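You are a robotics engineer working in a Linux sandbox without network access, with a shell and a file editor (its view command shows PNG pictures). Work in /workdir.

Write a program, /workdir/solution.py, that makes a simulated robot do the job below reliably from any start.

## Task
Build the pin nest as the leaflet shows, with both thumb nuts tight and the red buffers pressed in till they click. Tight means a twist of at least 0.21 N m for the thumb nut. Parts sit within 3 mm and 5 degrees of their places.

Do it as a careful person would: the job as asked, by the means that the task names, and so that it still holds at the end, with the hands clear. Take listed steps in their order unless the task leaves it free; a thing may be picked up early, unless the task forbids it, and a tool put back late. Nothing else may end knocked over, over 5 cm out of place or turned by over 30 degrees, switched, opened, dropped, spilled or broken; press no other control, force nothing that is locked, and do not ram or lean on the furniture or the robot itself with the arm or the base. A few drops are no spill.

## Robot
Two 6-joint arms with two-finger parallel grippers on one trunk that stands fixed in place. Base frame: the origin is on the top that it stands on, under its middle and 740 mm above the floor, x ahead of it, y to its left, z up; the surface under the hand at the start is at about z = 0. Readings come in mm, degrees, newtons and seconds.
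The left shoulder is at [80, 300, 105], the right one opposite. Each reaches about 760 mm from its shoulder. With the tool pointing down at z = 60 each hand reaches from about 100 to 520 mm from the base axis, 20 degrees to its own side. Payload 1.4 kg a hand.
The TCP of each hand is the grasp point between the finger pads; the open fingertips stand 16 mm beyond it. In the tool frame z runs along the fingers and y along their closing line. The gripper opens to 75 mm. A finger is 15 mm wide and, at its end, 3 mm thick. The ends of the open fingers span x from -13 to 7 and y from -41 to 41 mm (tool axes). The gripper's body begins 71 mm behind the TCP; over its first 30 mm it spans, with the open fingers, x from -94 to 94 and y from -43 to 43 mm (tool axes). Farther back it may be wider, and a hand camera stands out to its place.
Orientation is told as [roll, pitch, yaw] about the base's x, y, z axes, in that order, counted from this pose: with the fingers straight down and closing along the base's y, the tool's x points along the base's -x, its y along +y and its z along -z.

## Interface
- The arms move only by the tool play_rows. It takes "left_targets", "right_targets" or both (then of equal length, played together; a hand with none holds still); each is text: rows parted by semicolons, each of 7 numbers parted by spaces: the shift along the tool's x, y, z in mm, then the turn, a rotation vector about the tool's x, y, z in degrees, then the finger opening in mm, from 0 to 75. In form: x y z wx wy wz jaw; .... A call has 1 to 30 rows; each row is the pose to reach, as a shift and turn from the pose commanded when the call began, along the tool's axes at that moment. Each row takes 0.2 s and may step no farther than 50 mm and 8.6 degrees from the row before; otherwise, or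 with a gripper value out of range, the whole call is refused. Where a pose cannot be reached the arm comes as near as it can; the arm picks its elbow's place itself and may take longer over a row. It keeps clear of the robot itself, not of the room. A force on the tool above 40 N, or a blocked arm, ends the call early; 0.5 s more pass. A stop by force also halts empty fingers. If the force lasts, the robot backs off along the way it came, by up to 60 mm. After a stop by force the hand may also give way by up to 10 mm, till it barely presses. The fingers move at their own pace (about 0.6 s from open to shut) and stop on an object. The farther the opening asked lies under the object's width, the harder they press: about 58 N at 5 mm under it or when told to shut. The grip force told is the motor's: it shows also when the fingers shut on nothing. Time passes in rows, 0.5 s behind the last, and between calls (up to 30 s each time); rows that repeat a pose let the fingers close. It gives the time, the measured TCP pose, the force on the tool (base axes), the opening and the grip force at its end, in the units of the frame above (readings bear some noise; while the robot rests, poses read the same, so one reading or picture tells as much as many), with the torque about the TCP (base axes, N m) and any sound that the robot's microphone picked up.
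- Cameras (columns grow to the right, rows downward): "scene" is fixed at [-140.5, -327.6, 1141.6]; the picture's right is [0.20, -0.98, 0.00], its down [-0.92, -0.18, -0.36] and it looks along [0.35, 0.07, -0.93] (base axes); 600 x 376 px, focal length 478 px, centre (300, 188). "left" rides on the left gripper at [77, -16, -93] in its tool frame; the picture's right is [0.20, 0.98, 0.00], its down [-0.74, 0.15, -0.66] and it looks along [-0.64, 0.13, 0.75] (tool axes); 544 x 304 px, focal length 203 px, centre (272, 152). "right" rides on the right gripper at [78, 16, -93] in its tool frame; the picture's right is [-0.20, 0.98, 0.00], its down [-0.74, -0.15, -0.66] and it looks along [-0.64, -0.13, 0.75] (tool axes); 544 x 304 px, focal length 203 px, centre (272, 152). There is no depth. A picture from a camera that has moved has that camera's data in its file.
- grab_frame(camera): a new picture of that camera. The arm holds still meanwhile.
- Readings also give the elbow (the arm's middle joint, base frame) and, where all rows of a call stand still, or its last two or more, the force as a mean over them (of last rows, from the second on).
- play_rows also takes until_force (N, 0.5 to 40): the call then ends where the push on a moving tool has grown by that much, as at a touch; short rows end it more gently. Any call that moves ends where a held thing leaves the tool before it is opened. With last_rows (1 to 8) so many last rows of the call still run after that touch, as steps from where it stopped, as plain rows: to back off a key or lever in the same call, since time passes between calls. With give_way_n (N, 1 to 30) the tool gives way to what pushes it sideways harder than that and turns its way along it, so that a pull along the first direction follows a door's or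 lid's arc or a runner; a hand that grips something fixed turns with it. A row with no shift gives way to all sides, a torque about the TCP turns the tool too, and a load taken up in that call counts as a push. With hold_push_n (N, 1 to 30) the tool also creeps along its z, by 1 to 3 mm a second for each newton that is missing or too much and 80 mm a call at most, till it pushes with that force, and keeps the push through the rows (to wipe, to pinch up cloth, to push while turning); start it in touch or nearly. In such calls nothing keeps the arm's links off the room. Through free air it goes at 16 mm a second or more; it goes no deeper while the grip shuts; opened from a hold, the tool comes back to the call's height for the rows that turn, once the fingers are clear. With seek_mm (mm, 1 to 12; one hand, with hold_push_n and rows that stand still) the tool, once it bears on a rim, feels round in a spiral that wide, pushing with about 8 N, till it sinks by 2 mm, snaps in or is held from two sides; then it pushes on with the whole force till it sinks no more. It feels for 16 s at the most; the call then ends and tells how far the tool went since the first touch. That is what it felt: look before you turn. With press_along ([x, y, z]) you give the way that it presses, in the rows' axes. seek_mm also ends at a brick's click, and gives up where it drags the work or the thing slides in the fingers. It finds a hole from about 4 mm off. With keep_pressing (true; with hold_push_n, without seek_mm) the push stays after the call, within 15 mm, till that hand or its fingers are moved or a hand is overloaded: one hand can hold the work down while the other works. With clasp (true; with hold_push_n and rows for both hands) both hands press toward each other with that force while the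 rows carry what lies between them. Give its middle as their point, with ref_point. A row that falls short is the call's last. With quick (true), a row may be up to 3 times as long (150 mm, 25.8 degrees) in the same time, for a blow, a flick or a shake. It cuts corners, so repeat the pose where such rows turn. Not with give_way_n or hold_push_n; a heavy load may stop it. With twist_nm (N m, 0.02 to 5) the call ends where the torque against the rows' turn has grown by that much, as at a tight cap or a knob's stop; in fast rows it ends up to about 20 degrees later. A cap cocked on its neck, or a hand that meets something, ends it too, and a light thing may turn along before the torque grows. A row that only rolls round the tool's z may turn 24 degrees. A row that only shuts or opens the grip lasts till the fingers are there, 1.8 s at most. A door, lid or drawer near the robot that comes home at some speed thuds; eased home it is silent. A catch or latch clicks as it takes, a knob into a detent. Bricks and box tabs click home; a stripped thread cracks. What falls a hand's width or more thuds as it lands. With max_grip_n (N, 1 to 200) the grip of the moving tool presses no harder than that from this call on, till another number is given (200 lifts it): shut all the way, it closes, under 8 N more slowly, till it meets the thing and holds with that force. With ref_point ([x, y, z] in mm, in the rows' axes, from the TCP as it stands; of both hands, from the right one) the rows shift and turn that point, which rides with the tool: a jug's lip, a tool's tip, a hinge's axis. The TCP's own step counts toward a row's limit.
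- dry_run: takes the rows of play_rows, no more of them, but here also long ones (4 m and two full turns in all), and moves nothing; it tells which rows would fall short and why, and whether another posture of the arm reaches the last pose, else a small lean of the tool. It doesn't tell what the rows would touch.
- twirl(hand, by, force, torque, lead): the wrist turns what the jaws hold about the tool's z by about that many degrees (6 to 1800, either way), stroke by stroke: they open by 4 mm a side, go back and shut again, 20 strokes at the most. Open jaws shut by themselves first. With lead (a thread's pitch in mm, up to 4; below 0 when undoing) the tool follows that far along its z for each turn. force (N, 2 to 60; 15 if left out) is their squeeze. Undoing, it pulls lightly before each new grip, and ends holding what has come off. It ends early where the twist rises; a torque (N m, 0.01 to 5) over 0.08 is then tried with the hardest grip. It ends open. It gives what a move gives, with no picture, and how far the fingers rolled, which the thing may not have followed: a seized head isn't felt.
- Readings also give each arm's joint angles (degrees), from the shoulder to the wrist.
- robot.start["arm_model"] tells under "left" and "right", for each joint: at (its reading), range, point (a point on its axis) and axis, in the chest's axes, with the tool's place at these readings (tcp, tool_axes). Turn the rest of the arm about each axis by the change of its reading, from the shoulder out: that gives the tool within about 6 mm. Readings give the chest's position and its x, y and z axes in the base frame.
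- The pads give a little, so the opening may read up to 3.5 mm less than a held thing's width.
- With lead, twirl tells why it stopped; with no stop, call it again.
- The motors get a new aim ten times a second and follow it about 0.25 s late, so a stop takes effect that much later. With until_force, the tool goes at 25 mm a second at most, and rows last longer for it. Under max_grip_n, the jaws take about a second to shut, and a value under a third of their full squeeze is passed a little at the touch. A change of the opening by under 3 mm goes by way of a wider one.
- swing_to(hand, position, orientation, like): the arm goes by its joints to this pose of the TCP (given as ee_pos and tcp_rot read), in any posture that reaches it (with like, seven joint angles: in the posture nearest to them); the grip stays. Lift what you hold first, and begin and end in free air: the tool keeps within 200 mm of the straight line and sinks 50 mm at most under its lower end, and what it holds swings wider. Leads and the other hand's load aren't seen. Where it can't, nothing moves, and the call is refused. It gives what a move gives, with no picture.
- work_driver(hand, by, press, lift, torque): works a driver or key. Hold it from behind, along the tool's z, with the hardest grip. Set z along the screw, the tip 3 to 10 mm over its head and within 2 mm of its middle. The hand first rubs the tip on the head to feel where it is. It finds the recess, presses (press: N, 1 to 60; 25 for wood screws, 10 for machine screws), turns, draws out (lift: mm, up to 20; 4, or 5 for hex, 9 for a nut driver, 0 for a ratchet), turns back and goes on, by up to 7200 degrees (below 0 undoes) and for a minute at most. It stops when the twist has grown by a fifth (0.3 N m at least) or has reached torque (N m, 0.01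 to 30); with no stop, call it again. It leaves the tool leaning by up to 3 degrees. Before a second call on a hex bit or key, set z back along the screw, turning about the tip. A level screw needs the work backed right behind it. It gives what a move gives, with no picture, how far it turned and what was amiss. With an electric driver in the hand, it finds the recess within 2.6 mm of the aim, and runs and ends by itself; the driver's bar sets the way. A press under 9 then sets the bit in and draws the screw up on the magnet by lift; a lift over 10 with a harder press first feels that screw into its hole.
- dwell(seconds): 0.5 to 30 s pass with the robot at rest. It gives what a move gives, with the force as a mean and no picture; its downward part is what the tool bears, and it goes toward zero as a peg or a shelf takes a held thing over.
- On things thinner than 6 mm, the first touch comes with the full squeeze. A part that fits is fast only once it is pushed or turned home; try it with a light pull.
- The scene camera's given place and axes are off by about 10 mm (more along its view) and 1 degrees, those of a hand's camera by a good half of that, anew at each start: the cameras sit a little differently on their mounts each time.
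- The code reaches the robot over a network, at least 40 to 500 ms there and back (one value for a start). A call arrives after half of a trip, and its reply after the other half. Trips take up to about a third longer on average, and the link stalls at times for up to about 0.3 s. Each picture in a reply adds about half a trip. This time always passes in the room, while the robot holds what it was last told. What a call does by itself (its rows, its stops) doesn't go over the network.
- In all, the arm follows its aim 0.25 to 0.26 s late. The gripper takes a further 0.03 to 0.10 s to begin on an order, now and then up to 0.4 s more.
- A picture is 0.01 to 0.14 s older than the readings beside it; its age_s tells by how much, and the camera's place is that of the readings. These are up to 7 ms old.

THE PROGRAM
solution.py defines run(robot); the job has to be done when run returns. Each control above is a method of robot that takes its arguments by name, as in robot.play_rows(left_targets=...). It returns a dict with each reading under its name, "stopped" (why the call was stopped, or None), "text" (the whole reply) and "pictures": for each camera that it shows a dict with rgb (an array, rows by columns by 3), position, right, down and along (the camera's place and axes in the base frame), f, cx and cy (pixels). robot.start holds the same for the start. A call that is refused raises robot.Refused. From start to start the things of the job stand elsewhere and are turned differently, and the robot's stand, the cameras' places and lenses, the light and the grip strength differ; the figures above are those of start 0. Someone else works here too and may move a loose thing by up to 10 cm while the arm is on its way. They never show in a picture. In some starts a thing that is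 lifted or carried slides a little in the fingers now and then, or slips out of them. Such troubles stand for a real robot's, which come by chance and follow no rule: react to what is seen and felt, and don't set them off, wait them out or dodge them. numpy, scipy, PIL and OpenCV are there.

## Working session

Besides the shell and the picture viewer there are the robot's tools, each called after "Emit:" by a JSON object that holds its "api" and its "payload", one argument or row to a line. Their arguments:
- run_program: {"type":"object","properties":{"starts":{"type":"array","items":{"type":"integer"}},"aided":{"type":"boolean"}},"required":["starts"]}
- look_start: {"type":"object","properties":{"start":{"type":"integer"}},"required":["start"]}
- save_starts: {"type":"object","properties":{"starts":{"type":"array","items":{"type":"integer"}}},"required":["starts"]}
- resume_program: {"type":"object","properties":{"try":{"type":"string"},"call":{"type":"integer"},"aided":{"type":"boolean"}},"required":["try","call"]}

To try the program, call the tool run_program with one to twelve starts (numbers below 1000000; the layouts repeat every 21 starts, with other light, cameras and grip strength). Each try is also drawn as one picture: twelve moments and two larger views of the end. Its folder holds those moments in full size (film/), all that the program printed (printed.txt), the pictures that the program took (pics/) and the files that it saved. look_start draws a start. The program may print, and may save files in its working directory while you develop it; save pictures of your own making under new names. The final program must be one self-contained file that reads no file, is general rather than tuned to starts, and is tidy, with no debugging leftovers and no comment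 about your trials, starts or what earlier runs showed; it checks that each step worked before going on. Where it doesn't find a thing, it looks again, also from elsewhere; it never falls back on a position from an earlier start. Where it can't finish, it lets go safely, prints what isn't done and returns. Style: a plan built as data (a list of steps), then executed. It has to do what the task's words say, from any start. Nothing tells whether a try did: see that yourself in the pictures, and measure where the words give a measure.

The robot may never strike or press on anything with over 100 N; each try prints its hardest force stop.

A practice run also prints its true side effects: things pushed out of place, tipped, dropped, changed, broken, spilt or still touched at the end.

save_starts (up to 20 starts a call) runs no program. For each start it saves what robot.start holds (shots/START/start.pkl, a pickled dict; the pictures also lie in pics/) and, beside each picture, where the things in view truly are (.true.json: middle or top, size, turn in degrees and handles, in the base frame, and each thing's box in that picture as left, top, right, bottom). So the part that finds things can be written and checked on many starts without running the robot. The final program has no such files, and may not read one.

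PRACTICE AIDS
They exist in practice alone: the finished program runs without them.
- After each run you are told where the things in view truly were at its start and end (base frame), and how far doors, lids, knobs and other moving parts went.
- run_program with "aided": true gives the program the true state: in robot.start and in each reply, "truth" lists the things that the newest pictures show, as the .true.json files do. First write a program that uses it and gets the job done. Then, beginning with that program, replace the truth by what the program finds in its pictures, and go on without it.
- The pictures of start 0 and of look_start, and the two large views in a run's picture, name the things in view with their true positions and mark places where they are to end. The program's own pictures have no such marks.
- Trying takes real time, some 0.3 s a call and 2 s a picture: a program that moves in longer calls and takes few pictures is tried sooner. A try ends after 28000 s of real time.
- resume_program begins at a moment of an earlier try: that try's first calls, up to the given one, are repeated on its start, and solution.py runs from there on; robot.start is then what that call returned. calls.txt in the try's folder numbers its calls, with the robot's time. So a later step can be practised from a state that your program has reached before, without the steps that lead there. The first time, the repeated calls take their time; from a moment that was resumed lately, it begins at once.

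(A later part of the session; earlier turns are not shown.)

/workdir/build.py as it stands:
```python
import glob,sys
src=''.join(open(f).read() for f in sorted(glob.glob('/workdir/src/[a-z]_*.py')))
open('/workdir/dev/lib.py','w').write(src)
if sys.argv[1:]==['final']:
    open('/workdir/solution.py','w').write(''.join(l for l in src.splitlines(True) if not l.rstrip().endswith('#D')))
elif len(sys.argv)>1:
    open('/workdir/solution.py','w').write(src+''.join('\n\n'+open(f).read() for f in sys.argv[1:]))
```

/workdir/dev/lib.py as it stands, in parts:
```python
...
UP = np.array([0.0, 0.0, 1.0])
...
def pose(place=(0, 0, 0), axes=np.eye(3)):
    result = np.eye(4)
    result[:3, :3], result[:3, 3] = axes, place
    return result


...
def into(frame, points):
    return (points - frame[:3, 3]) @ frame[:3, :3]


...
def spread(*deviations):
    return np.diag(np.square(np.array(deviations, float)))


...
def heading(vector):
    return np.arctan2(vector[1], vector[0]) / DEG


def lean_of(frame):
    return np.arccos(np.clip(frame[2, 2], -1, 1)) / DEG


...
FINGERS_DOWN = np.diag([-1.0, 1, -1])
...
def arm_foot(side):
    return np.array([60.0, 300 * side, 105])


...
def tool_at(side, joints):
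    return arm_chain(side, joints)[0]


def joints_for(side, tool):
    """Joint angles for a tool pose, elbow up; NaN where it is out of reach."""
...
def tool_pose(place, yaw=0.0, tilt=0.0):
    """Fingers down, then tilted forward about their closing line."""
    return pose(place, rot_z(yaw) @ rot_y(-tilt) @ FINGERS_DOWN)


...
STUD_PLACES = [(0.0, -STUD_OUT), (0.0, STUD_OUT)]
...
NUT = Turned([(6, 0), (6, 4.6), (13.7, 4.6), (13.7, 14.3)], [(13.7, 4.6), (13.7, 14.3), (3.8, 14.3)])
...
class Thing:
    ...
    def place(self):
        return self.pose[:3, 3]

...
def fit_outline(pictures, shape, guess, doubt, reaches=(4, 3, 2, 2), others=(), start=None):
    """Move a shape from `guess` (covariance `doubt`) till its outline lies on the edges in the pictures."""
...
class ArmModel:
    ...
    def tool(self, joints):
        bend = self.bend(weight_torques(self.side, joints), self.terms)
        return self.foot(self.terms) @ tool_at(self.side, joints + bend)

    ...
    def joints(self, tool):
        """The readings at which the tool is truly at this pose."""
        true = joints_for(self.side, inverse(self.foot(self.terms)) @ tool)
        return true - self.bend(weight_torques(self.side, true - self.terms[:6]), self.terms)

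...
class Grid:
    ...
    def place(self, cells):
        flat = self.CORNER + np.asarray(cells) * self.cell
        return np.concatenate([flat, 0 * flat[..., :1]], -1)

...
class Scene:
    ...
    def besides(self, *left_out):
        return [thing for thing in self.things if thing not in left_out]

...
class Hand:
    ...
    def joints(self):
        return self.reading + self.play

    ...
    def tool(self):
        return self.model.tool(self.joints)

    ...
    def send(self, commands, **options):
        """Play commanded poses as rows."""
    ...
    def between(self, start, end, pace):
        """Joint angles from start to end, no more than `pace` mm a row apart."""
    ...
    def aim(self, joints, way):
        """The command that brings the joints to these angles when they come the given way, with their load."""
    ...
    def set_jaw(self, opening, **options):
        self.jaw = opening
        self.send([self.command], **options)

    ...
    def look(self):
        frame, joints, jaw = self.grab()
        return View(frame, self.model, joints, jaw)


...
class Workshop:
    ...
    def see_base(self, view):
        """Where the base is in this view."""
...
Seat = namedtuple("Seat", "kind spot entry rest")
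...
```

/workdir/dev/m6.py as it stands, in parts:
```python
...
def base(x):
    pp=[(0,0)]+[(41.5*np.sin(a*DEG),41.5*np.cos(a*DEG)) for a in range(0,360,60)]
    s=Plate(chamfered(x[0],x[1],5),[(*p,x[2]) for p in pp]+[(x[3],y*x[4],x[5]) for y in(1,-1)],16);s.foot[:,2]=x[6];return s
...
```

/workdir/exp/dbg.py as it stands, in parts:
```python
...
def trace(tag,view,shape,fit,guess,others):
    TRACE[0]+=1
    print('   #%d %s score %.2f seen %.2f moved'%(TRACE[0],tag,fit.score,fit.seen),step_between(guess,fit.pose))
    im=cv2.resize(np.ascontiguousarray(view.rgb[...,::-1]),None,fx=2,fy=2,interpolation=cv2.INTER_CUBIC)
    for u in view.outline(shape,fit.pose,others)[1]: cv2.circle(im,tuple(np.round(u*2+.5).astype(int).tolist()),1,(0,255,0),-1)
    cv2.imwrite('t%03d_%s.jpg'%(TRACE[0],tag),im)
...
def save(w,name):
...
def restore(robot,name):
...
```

Emit:
{"api": "resume_program", "payload": {
  "try": "025_start1",
  "call": 443,
  "aided": true
}}

```text
start 1: the program ran to its end; ended at 1055 s after 35 calls; force stops 0; side effects: none; picture: runs/026_start1/film.png
truly, at the start (base frame, mm): brass datum pin middle [438.0, 91.0, 35.0], turned 149.0 degrees; steel nest pin middle [118.0, 458.0, 16.0], turned 77.0 degrees; steel nest pin middle [386.0, 397.0, 35.0], turned 125.0 degrees; steel nest pin middle [283.0, 511.0, 16.0], turned 134.0 degrees; steel nest pin middle [513.0, 461.0, 35.0], turned -92.0 degrees; steel nest pin middle [419.0, 221.0, 35.0], turned -15.0 degrees; steel nest pin middle [422.0, 161.0, 35.0], turned -87.0 degrees; keeper plate middle [400.0, -147.0, 20.0], turned -83.0 degrees; spacer sleeve middle [200.0, 93.0, 6.0], turned -18.0 degrees; spacer sleeve middle [231.0, -85.0, 6.0], turned -160.0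 degrees; thumb nut middle [228.0, -347.0, 8.0], turned -68.0 degrees; push-in buffer middle [86.0, -96.0, 15.0], turned 108.0 degrees; thumb nut middle [196.0, 149.0, 8.0], turned 92.0 degrees; push-in buffer middle [464.0, 30.0, 15.0], turned -109.0 degrees; plate rest middle [400.0, -147.0, 8.0], turned -83.0 degrees; buffer holder middle [245.0, -235.0, 8.0], turned -90.0 degrees
truly, at the end (base frame, mm): brass datum pin middle [310.0, 100.0, 41.0], turned 119.0 degrees; steel nest pin middle [310.0, 59.0, 41.0], turned -152.0 degrees; steel nest pin middle [310.0, 142.0, 41.0], turned 19.0 degrees; steel nest pin middle [274.0, 79.0, 41.0], turned 51.0 degrees; steel nest pin middle [274.0, 121.0, 41.0], turned -166.0 degrees; steel nest pin middle [346.0, 121.0, 41.0], turned -1.0 degrees; steel nest pin middle [346.0, 79.0, 41.0], turned -132.0 degrees; keeper plate middle [310.0, 101.0, 34.0], turned -90.0 degrees; thumb nut middle [228.0, -347.0, 8.0], turned -68.0 degrees; push-in buffer middle [86.0, -96.0, 15.0], turned 108.0 degrees; thumb nut middle [310.0, 5.0, 53.0], turned 158.0 degrees; nest base middle [310.0, 100.0, 24.0], turned -90.0 degrees; plate rest middle [400.0, -147.0, 8.0], turned -83.0 degrees; buffer holder middle [245.0, -235.0, 8.0], turned -90.0 degrees; leaflet middle [593.0, 75.0, 133.0], turned -89.0 degrees; green cap box middle [180.0, -640.0, 22.0], turned -85.0 degrees
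ft_torque: [-0.12, -0.03, -0.07] | left_gripper_width: 29.4 | left_gripper_force: 14.4 | left_joint angles: [57.5, 22.9, 0.0, 92.8, 64.7, 91.1, -117.5] | fingers rolled: 0.0 | strokes: 0 | stopped: the grip shut on nothing
after [ -6.68   1.44 -13.99] 1.5847118381917207
   #7 base score 0.89 seen 0.12 moved [ 1.6  -1.29  0.05 -0.19 -0.07 -0.01]
   #8 nut score 0.76 seen 1.00 moved [-0.01 -0.24 -1.2  -0.    0.03 -0.  ]
   nut at [ -0.01 -95.24  45.79]
   truth thumb nut [310.0, 5.0, 53.0] 0
saved m3.pkl at call 463
before [-9.59 -1.61 -9.96]
time: 978.4 | left_ee_pos: [304.0, -5.1, 56.7] | left_tcp_rot: [-1.0, 0.9, -175.0] | left_force: [2.8, -5.1, 2.0] | left_ft_torque: [-0.09, 0.01, 0.0] | left_gripper_width: 29.5 | left_gripper_force: 12.5 | left_joint angles: [57.7, 23.0, 0.0, 92.6, 64.9, 91.2, -117.3] | fingers rolled: 2.0 | strokes: 2 | stopped: the grip shut on nothing
after [ -7.29  -0.83 -12.47] 1.5522961591569726
   #9 base score 0.89 seen 0.13 moved [ 2.42 -1.03  0.28 -0.22 -0.05  0.02]
   #10 nut score 0.72 seen 0.93 moved [ 0.12 -0.27 -0.85  0.04 -0.02  0.  ]
   nut at [  0.12 -95.27  46.14]
   truth thumb nut [310.0, 5.0, 53.0] 0
saved m4.pkl at call 468
before [ -7.75   0.52 -13.16]
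time: 990.8 | left_ee_pos: [305.2, -3.9, 57.6] | left_tcp_rot: [-0.6, 0.3, -174.8] | left_force: [1.1, -1.9, -1.1] | left_ft_torque: [-0.12, -0.05, -0.06] | left_gripper_width: 29.3 | left_gripper_force: 9.1 | left_joint angles: [57.1, 22.8, 0.0, 92.5, 65.0, 90.5, -117.7] | fingers rolled: 0.0 | strokes: 0 | stopped: the jaws are shut, and hold nothing
after [ -8.36  -0.78 -12.76] 1.5060716335552657
   #11 base score 0.91 seen 0.12 moved [ 1.69 -1.5  -0.1  -0.33 -0.07 -0.19]
   #12 nut score 0.76 seen 0.92 moved [ 0.11 -0.4  -0.96  0.1  -0.04  0.  ]
   nut at [  0.11 -95.39  46.04]
   truth thumb nut [310.0, 5.0, 53.0] 0
saved m5.pkl at call 473
before [ -6.05   0.27 -10.23]
time: 1053.3 | left_ee_pos: [302.1, -5.2, 60.8] | left_tcp_rot: [0.5, 0.9, -175.0] | left_force: [-2.2, 2.6, 2.0] | left_ft_torque: [-0.05, 0.0, 0.03] | left_gripper_width: 75.0 | left_gripper_force: 0.1 | left_joint angles: [57.6, 21.4, 0.0, 93.9, 63.8, 90.5, -117.4] | fingers rolled: 2.0 | strokes: 2
after [-9.03 -0.44 -9.56] 0.3264849606028823
   #13 base score 0.88 seen 0.13 moved [ 2.43 -0.34  0.1  -0.18 -0.1  -0.07]
   #14 nut score 0.75 seen 0.96 moved [ 0.24 -0.62 -1.13  0.07  0.02  0.  ]
   nut at [  0.24 -95.61  45.87]
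   truth thumb nut [310.0, 5.0, 53.0] 0
saved m6.pkl at call 478
```

```bash
cd /workdir && cut -c1-420 runs/026_start1/printed.txt | grep -v "#" | head -30
```

```text
before [-0.1  -0.15 -0.41]
time: 807.9 | left_ee_pos: [307.2, -4.3, 57.0] | left_tcp_rot: [-0.3, 0.5, -174.3] | left_force: [-1.2, 1.1, 0.6] | left_ft_torque: [-0.16, -0.13, -0.03] | left_gripper_width: 29.6 | left_gripper_force: 11.2 | left_joint angles: [56.9, 22.9, 0.0, 92.6, 64.5, 90.6, -117.4] | fingers rolled: 170.0 | strokes: 3 | stopped: the grip shut on nothing
after [ -1.69  -0.8  -12.78] 1.1655988623965903
   nut at [  0.03 -95.26  45.6 ]
   truth thumb nut [310.0, 5.0, 52.0] 0
saved m0.pkl at call 448
before [-5.73 -0.45 -9.66]
time: 865.9 | left_ee_pos: [302.6, -4.6, 56.8] | left_tcp_rot: [-0.6, -0.1, -174.8] | left_force: [1.4, -3.4, 2.8] | left_ft_torque: [-0.02, -0.03, 0.02] | left_gripper_width: 28.4 | left_gripper_force: 14.2 | left_joint angles: [57.3, 22.8, 0.0, 92.6, 65.1, 90.2, -117.5] | fingers rolled: 1.0 | strokes: 1 | stopped: the grip shut on nothing
after [-10.35  -0.99 -12.22] 1.638955684638824
   nut at [  0.1  -95.36  45.37]
   truth thumb nut [310.0, 5.0, 53.0] 0
saved m1.pkl at call 453
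before [-11.29  -0.9   -9.68]
time: 885.6 | left_ee_pos: [306.2, -4.7, 57.5] | left_tcp_rot: [-0.3, -0.3, -169.4] | left_force: [2.8, -4.2, 0.2] | left_ft_torque: [-0.17, -0.03, -0.01] | left_gripper_width: 29.8 | left_gripper_force: 14.9 | left_joint angles: [56.9, 23.9, 0.0, 90.9, 65.6, 89.9, -112.4] | fingers rolled: 0.0 | strokes: 0 | stopped: the grip shut on nothing
after [ -7.03  -2.33 -11.15] 1.5278861506013277
   nut at [  0.22 -95.16  45.69]
   truth thumb nut [310.0, 5.0, 53.0] 0
saved m2.pkl at call 458
before [-5.22  0.68 -9.92]
time: 933.9 | left_ee_pos: [304.3, -4.5, 56.0] | left_tcp_rot: [-0.9, 0.8, -175.0] | left_force: [-1.6, 1.4, 4.3] | left_ft_torque: [-0.12, -0.03, -0.07] | left_gripper_width: 29.4 | left_gripper_force: 14.4 | left_joint angles: [57.5, 22.9, 0.0, 92.8, 64.7, 91.1, -117.5] | fingers rolled: 0.0 | strokes: 0 | stopped: the grip shut on nothing
after [ -6.68   1.44 -13.99] 1.5847118381917207
   nut at [ -0.01 -95.24  45.79]
   truth thumb nut [310.0, 5.0, 53.0] 0
saved m3.pkl at call 463
before [-9.59 -1.61 -9.96]
time: 978.4 | left_ee_pos: [304.0, -5.1, 56.7] | left_tcp_rot: [-1.0, 0.9, -175.0] | left_force: [2.8, -5.1, 2.0] | left_ft_torque: [-0.09, 0.01, 0.0] | left_gripper_width: 29.5 | left_gripper_force: 12.5 | left_joint angles: [57.7, 23.0, 0.0, 92.6, 64.9, 91.2, -117.3] | fingers rolled: 2.0 | strokes: 2 | stopped: the grip shut on nothing
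after [ -7.29  -0.83 -12.47] 1.5522961591569726
   nut at [  0.12 -95.27  46.14]
   truth thumb nut [310.0, 5.0, 53.0] 0
saved m4.pkl at call 468
```

```bash
cd /workdir && cat > exp/e11.py <<'EOF'
def short(r): return ' | '.join(l for l in r['text'].split('\n') if l.strip() and not l.startswith(('chest',)) and not any(k in l for k in ('elbow','mean force','allow','ee_pos','tcp_rot','joint')) and not l.startswith(OTHER[0]))
OTHER=['right']
def nut_seen(w,seat,thing):
    view=w.hand.look();base=w.see_base(view);others=w.scene.besides(thing);best=None
    for z in (38,41,44,47):
        g=base@pose((*seat.spot,z))
        fit=fit_outline([view],NUT,g,spread(.4,.4,2,.3,.3,.3),(4,3,2,2),others)
        if best is None or fit.score>best.score: best=fit
    trace('nut',view,NUT,best,g,others);print('   nut at',into(base,best.pose[:3,3]),[t for t in w.robot.truth if 'nut' in t['name'] and t['centre'][2]>30]);return best.pose[:3,3]
def arc(hand,at,a,b,lead,step,**opt):
    n=int(abs(b-a)/step)+1;yaws=np.linspace(a,b,n+1)
    path=[hand.model.joints(tool_pose(at+(21.5+lead*(y-a)/360)*UP,y)) for y in yaws[1:]]
    aims=[hand.aim(e,e-s) for s,e in zip([hand.joints,*path],path)]
    aims=[*hand.between(joints_for(hand.side,hand.command),aims[0],40),*aims[1:],aims[-1],aims[-1]]
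    try: hand.send([tool_at(hand.side,q) for q in aims],**opt);st=None
    except Trouble as e: st=str(e)
    print('  arc',round(a),round(b),'err',hand.tool[:3,3]-at-21.5*UP,'lean %.1f'%lean_of(hand.tool@pose(axes=FINGERS_DOWN)),'lag6 %.2f'%(joints_for(hand.side,hand.command)-hand.reading)[5],st,short(hand.reply))
    return st
def run(robot):
    w=restore(robot,'025_start1/n1.pkl');seat=Seat('nut',STUD_PLACES[0],48,38)
    hand=w.hand;thing=hand.held;OTHER[0]='right' if hand.name=='left' else 'left'
    at=thing.place.copy();hand.held=None
    mid=heading(at-arm_foot(hand.side));hi,lo=mid+98,mid-98;yaw=heading(-hand.tool[:3,0])
    for k in range(17):
        hand.set_jaw(0,max_grip_n=15)
        st=arc(hand,at,yaw,lo,1.0,7 if k<2 else 14,twist_nm=0.12,**({} if k<2 else dict(quick=True)))
        save(w,'m%d.pkl'%k)
        if st: nut_seen(w,seat,thing);break
        hand.set_jaw(37)
        at=at-0.55*UP
        arc(hand,at,lo,hi,0,14,quick=True);yaw=hi
        if k%2==0: at=nut_seen(w,seat,thing)
EOF
python3 build.py exp/dbg.py exp/e11.py
```

```text
(no output)
```

Emit:
{"api": "resume_program", "payload": {
  "try": "025_start1",
  "call": 443,
  "aided": true
}}

```text
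start 1: the program ran to its end; ended at 914 s after 55 calls; force stops 0; side effects: nest nut is still touched; picture: runs/027_start1/film.png
truly, at the start (base frame, mm): brass datum pin middle [438.0, 91.0, 35.0], turned 149.0 degrees; steel nest pin middle [118.0, 458.0, 16.0], turned 77.0 degrees; steel nest pin middle [386.0, 397.0, 35.0], turned 125.0 degrees; steel nest pin middle [283.0, 511.0, 16.0], turned 134.0 degrees; steel nest pin middle [513.0, 461.0, 35.0], turned -92.0 degrees; steel nest pin middle [419.0, 221.0, 35.0], turned -15.0 degrees; steel nest pin middle [422.0, 161.0, 35.0], turned -87.0 degrees; keeper plate middle [400.0, -147.0, 20.0], turned -83.0 degrees; spacer sleeve middle [200.0, 93.0, 6.0], turned -18.0 degrees; spacer sleeve middle [231.0, -85.0, 6.0], turned -160.0 degrees; thumb nut middle [228.0, -347.0, 8.0], turned -68.0 degrees; push-in buffer middle [86.0, -96.0, 15.0], turned 108.0 degrees; thumb nut middle [196.0, 149.0, 8.0], turned 92.0 degrees; push-in buffer middle [464.0, 30.0, 15.0], turned -109.0 degrees; plate rest middle [400.0, -147.0, 8.0], turned -83.0 degrees; buffer holder middle [245.0, -235.0, 8.0], turned -90.0 degrees
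truly, at the end (base frame, mm): brass datum pin middle [310.0, 100.0, 41.0], turned 119.0 degrees; steel nest pin middle [310.0, 58.0, 41.0], turned -152.0 degrees; steel nest pin middle [310.0, 141.0, 41.0], turned 19.0 degrees; steel nest pin middle [274.0, 79.0, 41.0], turned 51.0 degrees; steel nest pin middle [274.0, 121.0, 41.0], turned -167.0 degrees; steel nest pin middle [346.0, 121.0, 41.0], turned -1.0 degrees; steel nest pin middle [346.0, 79.0, 41.0], turned -133.0 degrees; keeper plate middle [310.0, 100.0, 34.0], turned -90.0 degrees; thumb nut middle [228.0, -347.0, 8.0], turned -68.0 degrees; push-in buffer middle [86.0, -96.0, 15.0], turned 108.0 degrees; thumb nut middle [310.0, 5.0, 45.0], turned 151.0 degrees; push-in buffer middle [464.0, 30.0, 15.0], turned -109.0 degrees; nest base middle [310.0, 100.0, 24.0], turned -90.0 degrees; plate rest middle [400.0, -147.0, 8.0], turned -83.0 degrees; buffer holder middle [245.0, -235.0, 8.0], turned -90.0 degrees; leaflet middle [593.0, 75.0, 133.0], turned -89.0 degrees
 -1.11 None time: 873.5 | left_force: [5.2, -5.2, 1.6] | left_ft_torque: [-0.2, -0.09, 0.1] | left_gripper_width: 26.7 | left_gripper_force: 16.0
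saved m8.pkl at call 482
  arc -148 48 err [-0.8  -0.61  1.76] lean 0.2 lag6 0.62 None time: 878.9 | left_force: [3.6, -5.1, 1.2] | left_ft_torque: [0.01, 0.07, -0.07] | left_gripper_width: 36.7 | left_gripper_force: 0.0
   #9 base score 0.80 seen 0.42 moved [ 0.25 -1.14  0.38 -0.16 -0.2  -0.37]
   #10 nut score 0.82 seen 1.00 moved [ 0.18  0.05 -6.72 -0.07  0.02 -0.  ]
   nut at [  0.15 -94.93  40.28] [{'name': 'thumb nut', 'centre': [310.0, 5.0, 47.0], 'size': [28.0, 28.0, 15.0], 'yaw': -100.0, 'tilt': 0, 'foot_top_z': [40.0, 55.0]}]
  arc 48 -148 err [-0.19  0.88  2.17] lean 0.5 lag6 -0.94 None time: 887.7 | left_force: [3.9, -4.5, 1.2] | left_ft_torque: [-0.1, -0.01, 0.09] | left_gripper_width: 27.2 | left_gripper_force: 13.6
saved m9.pkl at call 487
  arc -148 48 err [ 0.52 -0.96  2.46] lean 0.6 lag6 0.62 None time: 893.1 | left_force: [5.9, -6.2, 1.2] | left_ft_torque: [0.04, 0.08, -0.07] | left_gripper_width: 37.2 | left_gripper_force: 0.1
  arc 48 -148 err [-0.29  0.71  1.33] lean 0.4 lag6 -0.97 None time: 901.9 | left_force: [4.7, -6.1, 1.2] | left_ft_torque: [-0.08, -0.01, 0.05] | left_gripper_width: 26.7 | left_gripper_force: 14.3
saved m10.pkl at call 491
  arc -148 48 err [ 0.14 -0.68  2.15] lean 0.5 lag6 0.51 None time: 907.2 | left_force: [4.8, -5.6, 0.5] | left_ft_torque: [0.02, 0.09, -0.08] | left_gripper_width: 36.7 | left_gripper_force: 0.1
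   #11 base score 0.78 seen 0.42 moved [ 0.64 -1.52  0.72 -0.24 -0.36 -0.35]
   #12 nut score 0.80 seen 0.98 moved [ 0.28 -0.   -7.93 -0.05 -0.   -0.  ]
   nut at [  0.22 -94.97  39.07] [{'name': 'thumb nut', 'centre': [310.0, 5.0, 46.0], 'size': [28.0, 28.0, 15.0], 'yaw': -129.0, 'tilt': 0, 'foot_top_z': [38.0, 53.0]}]
  arc 48 -148 err [0.   1.07 1.78] lean 0.4 lag6 -0.29 stopped in row 10 (left hand): the torque grew by the amount asked; the commanded pose is now the measured one time: 913.5 | left_force: [-1.0, -0.2, -0.4] | left_ft_torque: [-0.01, 0.04, 0.03] | left_gripper_width: 26.7 | left_gripper_force: 12.3
saved m11.pkl at call 497
   #13 base score 0.75 seen 0.17 moved [ 0.48  0.29  0.75 -0.15 -0.19  0.33]
   #14 nut score 0.83 seen 0.64 moved [ 0.19  0.08 -8.68  0.01  0.02  0.  ]
   nut at [  0.15 -94.9   38.32] [{'name': 'thumb nut', 'centre': [310.0, 5.0, 45.0], 'size': [28.0, 28.0, 15.0], 'yaw': 151.0, 'tilt': 0, 'foot_top_z': [38.0, 53.0]}]
```

```bash
cd /workdir; ls; wc -l src/*.py exp/*.py; cat build.py
```

```text
build.py
dev
exp
pics
runs
shots
solution.py
src
start0
v
   180 src/a_geometry.py
   162 src/b_shapes.py
   161 src/c_vision.py
   124 src/d_calibration.py
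   257 src/e_finding.py
   100 src/f_scene.py
   225 src/g_hand.py
   219 src/h_planning.py
   328 src/i_job.py
    66 exp/dbg.py
    18 exp/e1.py
     2 exp/e10.py
    32 exp/e11.py
    25 exp/e2.py
    20 exp/e3.py
    27 exp/e4.py
    27 exp/e5.py
     4 exp/e6.py
     3 exp/e7.py
    36 exp/e8.py
    20 exp/e9.py
  2036 total
import glob,sys
src=''.join(open(f).read() for f in sorted(glob.glob('/workdir/src/[a-z]_*.py')))
open('/workdir/dev/lib.py','w').write(src)
if sys.argv[1:]==['final']:
    open('/workdir/solution.py','w').write(''.join(l for l in src.splitlines(True) if not l.rstrip().endswith('#D')))
elif len(sys.argv)>1:
    open('/workdir/solution.py','w').write(src+''.join('\n\n'+open(f).read() for f in sys.argv[1:]))
```

```bash
cd /workdir; cat src/a_*.py src/b_*.py
```

```text
"""Build the pin nest: seven pins, two sleeves, the keeper, two thumb nuts and two buffers.

Lengths are in mm and angles in degrees. A pose is a 4x4 matrix; a step is six numbers,
a shift and a rotation vector, both along the base axes.
"""
import itertools
from collections import namedtuple
from functools import cache, cached_property

import cv2
import numpy as np
from scipy.sparse.csgraph import shortest_path
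from scipy.spatial.transform import Rotation

DEG = np.pi / 180
UP = np.array([0.0, 0.0, 1.0])


# ---------------------------------------------------------------- poses

def rot_x(angle):
    c, s = np.cos(angle * DEG), np.sin(angle * DEG)
    return np.array([[1, 0, 0], [0, c, -s], [0, s, c]])


def rot_y(angle):
    c, s = np.cos(angle * DEG), np.sin(angle * DEG)
    return np.array([[c, 0, s], [0, 1, 0], [-s, 0, c]])


def rot_z(angle):
    c, s = np.cos(angle * DEG), np.sin(angle * DEG)
    return np.array([[c, -s, 0], [s, c, 0], [0, 0, 1]])


def rot_vector(vector):
    return cv2.Rodrigues(np.asarray(vector, float) * DEG)[0]


def pose(place=(0, 0, 0), axes=np.eye(3)):
    result = np.eye(4)
    result[:3, :3], result[:3, 3] = axes, place
    return result


def inverse(frame):
    return pose(-frame[:3, 3] @ frame[:3, :3], frame[:3, :3].T)


def out_of(frame, points):
    return np.asarray(points) @ frame[:3, :3].T + frame[:3, 3]


def into(frame, points):
    return (points - frame[:3, 3]) @ frame[:3, :3]


def nudged(frame, step):
    return pose(frame[:3, 3] + step[:3], rot_vector(step[3:]) @ frame[:3, :3])


def raised(frame, height):
    return pose(frame[:3, 3] + height * UP, frame[:3, :3])


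def step_between(start, end):
    turn = Rotation.from_matrix(end[:3, :3] @ start[:3, :3].T).as_rotvec(degrees=True)
    return np.r_[end[:3, 3] - start[:3, 3], turn]


def lever(arm):
    """Matrix that turns a step of a body into the step of a point of it at `arm`."""
    x, y, z = arm * DEG
    result = np.eye(6)
    result[:3, 3:] = [[0, z, -y], [-z, 0, x], [y, -x, 0]]
    return result


def spread(*deviations):
    return np.diag(np.square(np.array(deviations, float)))


def length(vectors):
    return np.sqrt(np.sum(np.square(vectors), axis=-1))


def unit(vectors):
    return vectors / (length(vectors)[..., None] + 1e-9)


def heading(vector):
    return np.arctan2(vector[1], vector[0]) / DEG


def lean_of(frame):
    return np.arccos(np.clip(frame[2, 2], -1, 1)) / DEG


# ---------------------------------------------------------------- arm kinematics

SIDES = {"left": 1, "right": -1}
JOINT_MIN = np.array([-148.0, -88, 2, -88, 2, -118])
JOINT_MAX = np.array([173.0, 118, 175, 88, 178, 118])
FINGERS_DOWN = np.diag([-1.0, 1, -1])
UPPER_ARM, FOREARM, WRIST_LINK = 264.0, np.array([245.0, 0, 60]), 74.0
WRIST_TO_TCP = np.array([-44, 0, -166.3])


def arm_foot(side):
    return np.array([60.0, 300 * side, 105])


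def arm_chain(side, joints):
    """Tool pose, and the shoulder, elbow and two wrist points."""
    axes = rot_z(-side * joints[0])
    shoulder = arm_foot(side) + 20 * axes[:, 0]
    axes = axes @ rot_y(joints[1])
    elbow = shoulder + UPPER_ARM * axes[:, 2]
    axes = axes @ rot_y(joints[2] - 90)
    wrist = elbow + axes @ FOREARM
    axes = axes @ rot_y(joints[3] - 90)
    knuckle = wrist - WRIST_LINK * axes[:, 2]
    axes = axes @ rot_x(side * (joints[4] - 90)) @ rot_z(side * joints[5])
    return pose(knuckle + axes @ WRIST_TO_TCP, axes @ FINGERS_DOWN), np.array([shoulder, elbow, wrist, knuckle])


def tool_at(side, joints):
    return arm_chain(side, joints)[0]


def joints_for(side, tool):
    """Joint angles for a tool pose, elbow up; NaN where it is out of reach."""
    axes = tool[:3, :3] @ FINGERS_DOWN
    knuckle = tool[:3, 3] - axes @ WRIST_TO_TCP - arm_foot(side)
    swing = heading(knuckle)
    local = rot_z(-swing) @ axes
    sway = np.arcsin(np.clip(-local[1, 2], -1, 1)) / DEG
    pitch = np.arctan2(local[0, 2], local[2, 2])
    roll = np.arctan2(local[1, 0], local[1, 1]) / DEG
    out = np.hypot(knuckle[0], knuckle[1]) - 20 + WRIST_LINK * np.sin(pitch)
    up = knuckle[2] + WRIST_LINK * np.cos(pitch)
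    forearm = length(FOREARM)
    cosine = (out ** 2 + up ** 2 - UPPER_ARM ** 2 - forearm ** 2) / (2 * UPPER_ARM * forearm)
    if abs(cosine) > 0.97:
        return np.full(6, np.nan)
    bend = np.arccos(cosine)
    shoulder = (np.arctan2(out, up) - np.arctan2(forearm * np.sin(bend), UPPER_ARM + forearm * cosine)) / DEG
    elbow = (bend + np.arctan2(FOREARM[2], FOREARM[0])) / DEG
    return np.array([-side * swing, shoulder, elbow, pitch / DEG + 180 - shoulder - elbow, 90 + side * sway, side * roll])


def joint_room(joints):
    """How far the tightest joint is from its limit."""
    return float(np.nan_to_num(np.minimum(joints - JOINT_MIN, JOINT_MAX - joints), nan=-99).min())


def weight_torques(side, joints):
    """Rough torque of the arm's own weight on each joint, in N m."""
    tool, (shoulder, elbow, wrist, knuckle) = arm_chain(side, joints)
    centres = np.array([(shoulder + elbow) / 2, (elbow + wrist) / 2, knuckle, knuckle + 70 * tool[:3, 2]])
    weights = np.array([12.7, 9.8, 8.3, 7.4]) / 1000
    ahead = rot_z(-side * joints[0])[:, 0]
    pitches = [weights[k:] @ (centres[k:] - pivot) @ ahead for k, pivot in enumerate((shoulder, elbow, wrist))]
    sway = weights[3] * 70 * np.sin((90 - joints[4]) * DEG)
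    return np.array([0, *pitches, sway, 0])


def tool_pose(place, yaw=0.0, tilt=0.0):
    """Fingers down, then tilted forward about their closing line."""
    return pose(place, rot_z(yaw) @ rot_y(-tilt) @ FINGERS_DOWN)


def tool_reading(reply, name):
    axes = Rotation.from_euler("xyz", reply[name + "_tcp_rot"], degrees=True).as_matrix()
    return pose(reply[name + "_ee_pos"], axes @ FINGERS_DOWN)


def camera_reading(frame):
    u, _, v = np.linalg.svd(np.array([frame["right"], frame["down"], frame["along"]]).T)
    return pose(frame["position"], u @ v)


# ---------------------------------------------------------------- shapes

def line_points(start, end, spacing):
    """Points along a line, each followed by its direction."""
    start, end = np.array(start, float), np.array(end, float)
    count = max(int(length(end - start) / spacing), 1)
    points = start + np.outer((np.arange(count) + 0.5) / count, end - start)
    return np.hstack([points, np.tile(unit(end - start), (count, 1))])


def ring_points(centre, radius, spacing):
    count = max(int(2 * np.pi * radius / spacing), 12)
    angles = np.arange(count) * 2 * np.pi / count
    c, s, zero = np.cos(angles), np.sin(angles), np.zeros(count)
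    return np.stack([radius * c, radius * s, zero, -s, c, zero], 1) + [*centre, 0, 0, 0]


class Section:
    """Signed distance to a flat figure: a polygon with round holes."""
    CELL, BORDER = 0.25, 30

    def __init__(self, polygon, holes=()):
        polygon = np.array(polygon, float)
        self.corner = polygon.min(0) - self.BORDER
        columns, rows = ((polygon.max(0) + self.BORDER - self.corner) / self.CELL).astype(int)
        solid = np.zeros((rows, columns), np.uint8)
        cv2.fillPoly(solid, [np.int32((polygon - self.corner) / self.CELL)], 1)
        for x, y, radius in holes:
            cv2.circle(solid, np.int32(([x, y] - self.corner) / self.CELL).tolist(), int(radius / self.CELL), 0, -1)
        outside, inside = (cv2.distanceTransform(side, cv2.DIST_L2, 5) for side in (1 - solid, solid))
        self.table = (outside - inside) * self.CELL

    def distance(self, x, y):
        columns = ((x - self.corner[0]) / self.CELL).astype(int).clip(0, self.table.shape[1] - 1)
        rows = ((y - self.corner[1]) / self.CELL).astype(int).clip(0, self.table.shape[0] - 1)
        return self.table[rows, columns]


class Turned:
    """A solid of revolution about z; `profile` runs upward as (radius, z), `rings` are its visible creases."""

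    def __init__(self, profile, rings, spacing=2.0):
        self.profile, self.spacing = np.array(profile, float), spacing
        self.section = Section(np.vstack([self.profile, self.profile[::-1] * [-1, 1]]))
        self.rings = np.vstack([ring_points((0, 0, z), radius, spacing) for radius, z in rings])
        self.radius, self.height = self.profile.max(0)
        self.reach = length(self.profile - [0, self.height / 2]).max() + self.height / 2
        self.skin = np.vstack([ring_points((0, 0, z), radius, 9)[:, :3] for radius, z in profile])

    def distance(self, points):
        return self.section.distance(np.hypot(points[..., 0], points[..., 1]), points[..., 2])

    def edges(self, eye):
        found = [self.rings]
        away, bearing = np.hypot(eye[0], eye[1]) + 1e-6, np.arctan2(eye[1], eye[0])
        for (r0, z0), (r1, z1) in zip(self.profile, self.profile[1:]):
            cosine = (r0 + (r1 - r0) / (z1 - z0) * (eye[2] - z0)) / away if z1 > z0 + 1.5 else 1
            if abs(cosine) < 0.95:
                for angle in bearing + np.arccos(cosine) * np.array([-1, 1]):
                    c, s = np.cos(angle), np.sin(angle)
                    found.append(line_points((r0 * c, r0 * s, z0), (r1 * c, r1 * s, z1), self.spacing))
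        return np.vstack(found)


class Plate:
    """A flat plate on z = 0 with an anticlockwise outline and holes given as (x, y, radius)."""

    def __init__(self, outline, holes, height, spacing=4.0):
        self.outline, self.holes, self.height = np.array(outline, float), np.array(holes, float), height
        self.section = Section(outline, holes)
        self.reach = length(self.outline).max() + height / 2
        sides = zip(self.outline, np.roll(self.outline, -1, 0))
        self.foot = np.vstack([line_points((*a, 0), (*b, 0), spacing) for a, b in sides if length(b - a) > 12])
        rims = [ring_points((x, y, height), radius, spacing) for x, y, radius in holes]
        self.face = np.vstack([self.foot + [0, 0, height, 0, 0, 0], *rims])
        self.skin = (self.face[::3, :3] * [1, 1, 0])

    def distance(self, points):
        above = np.abs(points[..., 2] - self.height / 2) - self.height / 2
        return np.maximum(self.section.distance(points[..., 0], points[..., 1]), above)

    def edges(self, eye):
        sight = unit(eye - self.foot[:, :3])
        facing = sight[:, 0] * self.foot[:, 4] - sight[:, 1] * self.foot[:, 3]
        return np.vstack([self.face, self.foot[facing > 0.3][::2]])


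def mirrored(quarter):
    """A whole outline from its corners in the first quadrant."""
    half = [*quarter, *[(-x, y) for x, y in quarter[::-1]]]
    return [*half, *[(-x, -y) for x, y in half]]


def chamfered(half_x, half_y, cut):
    return mirrored([(half_x, half_y - cut), (half_x - cut, half_y)])


PITCH, STUD_OUT = 41.5, 95.0
PIN_PLACES = [(0.0, 0.0)] + [(PITCH * np.sin(a * DEG), PITCH * np.cos(a * DEG)) for a in range(0, 360, 60)]
STUD_PLACES = [(0.0, -STUD_OUT), (0.0, STUD_OUT)]
BUFFER_PLACES = [(-47.0, -94.0), (-47.0, 94.0)]

BASE = Plate(chamfered(63, 112, 5), [(*p, 6.4) for p in PIN_PLACES] + [(*p, 3.9) for p in BUFFER_PLACES], 18)
HOLDER = Plate(chamfered(82, 82, 5), [(0, 0, 6.4)] + [(x, y, 6.4) for x, y in mirrored([(54, 54)])], 18)
KEEPER = Plate(mirrored([(58, 41.8), (17, 68.2), (17, 111)]),
               [(*p, 14.0) for p in PIN_PLACES] + [(*p, 4.2) for p in STUD_PLACES], 8)
STUD = Turned([(3.3, 0), (3.3, 30)], [(3.2, 30)])
PIN = Turned([(5.8, 0), (5.8, 12), (17.7, 12), (17.7, 23.7), (13.8, 23.7), (13.8, 46.3), (5.0, 70)],
             [(5.8, 0), (17.7, 12), (17.6, 23.2), (5.4, 70), (2.7, 70)], 2.5)
SLEEVE = Turned([(9.9, 0), (9.9, 12)], [(9.9, 0), (9.9, 12), (4.0, 12)])
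NUT = Turned([(6, 0), (6, 4.6), (13.7, 4.6), (13.7, 14.3)], [(13.7, 4.6), (13.7, 14.3), (3.8, 14.3)])
BUFFER = Turned([(4.1, 0), (4.1, 11), (9.1, 11), (7.8, 27.8)], [(4.1, 0), (9.1, 11), (7.8, 27.8)])

PLATE_REST = Plate(chamfered(40, 55, 1), [], 15)
MOUNTING_PLATE = Plate(chamfered(37, 101, 3), [], 20)
ARM_FOOT = Turned([(48, 0), (48, 150)], [(48, 0)])
MAST = Turned([(54, 0), (54, 70), (45, 70), (45, 400)], [(54, 0)])

# The outline of the right hand's fingers as its camera sees them: corners for shut jaws, and the edges between them.
FINGER_CORNERS = np.array([
    [6.7, -2.6, 14.4], [6.5, -7.6, -12.3], [5.9, -23.6, -48.5], [4.9, -24.8, -68.0], [5.3, -0.4, 15.4],
    [-7.0, 0.0, 13.2], [-52.8, -2.9, -38.0], [5.9, 2.5, 15.3], [6.5, 7.1, -12.5], [6.1, 24.8, -54.2],
    [6.4, 24.6, -62.0], [-30.0, 24.1, -62.3], [6.1, 0.0, 14.7], [-4.5, -0.8, 15.3], [-53.3, 2.2, -37.6]])
FINGER_EDGES = [(0, 1), (1, 2), (2, 3), (5, 4), (6, 5), (8, 7), (9, 8), (10, 9), (11, 10), (13, 14)]


def finger_corners(side, jaw):
    corners = FINGER_CORNERS + np.outer([-1] * 7 + [1] * 8, [0, jaw / 2, 0])
    return corners * [1, -side, 1]


class Fingers:
    """The finger outline as a shape; its edges all run with the dark side on the same hand."""
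    reach = 0

    def __init__(self, side, jaw):
        corners = finger_corners(side, jaw)
        pairs = [pair[::-side] for pair in FINGER_EDGES]
        self.outline = np.vstack([line_points(*np.linspace(corners[a], corners[b], 11)[[1, -2]], 2) for a, b in pairs])

    def edges(self, eye):
        return self.outline


class Thing:
    """Something in the room: what it is, its shape and where it is believed to be."""

    def __init__(self, kind, shape, place):
        self.kind, self.shape, self.pose, self.misses = kind, shape, place, 0

    @property
    def place(self):
        return self.pose[:3, 3]

    @property
    def middle(self):
        return out_of(self.pose, [0, 0, self.shape.height / 2])

    def distance(self, points):
        return self.shape.distance(into(self.pose, points))
```

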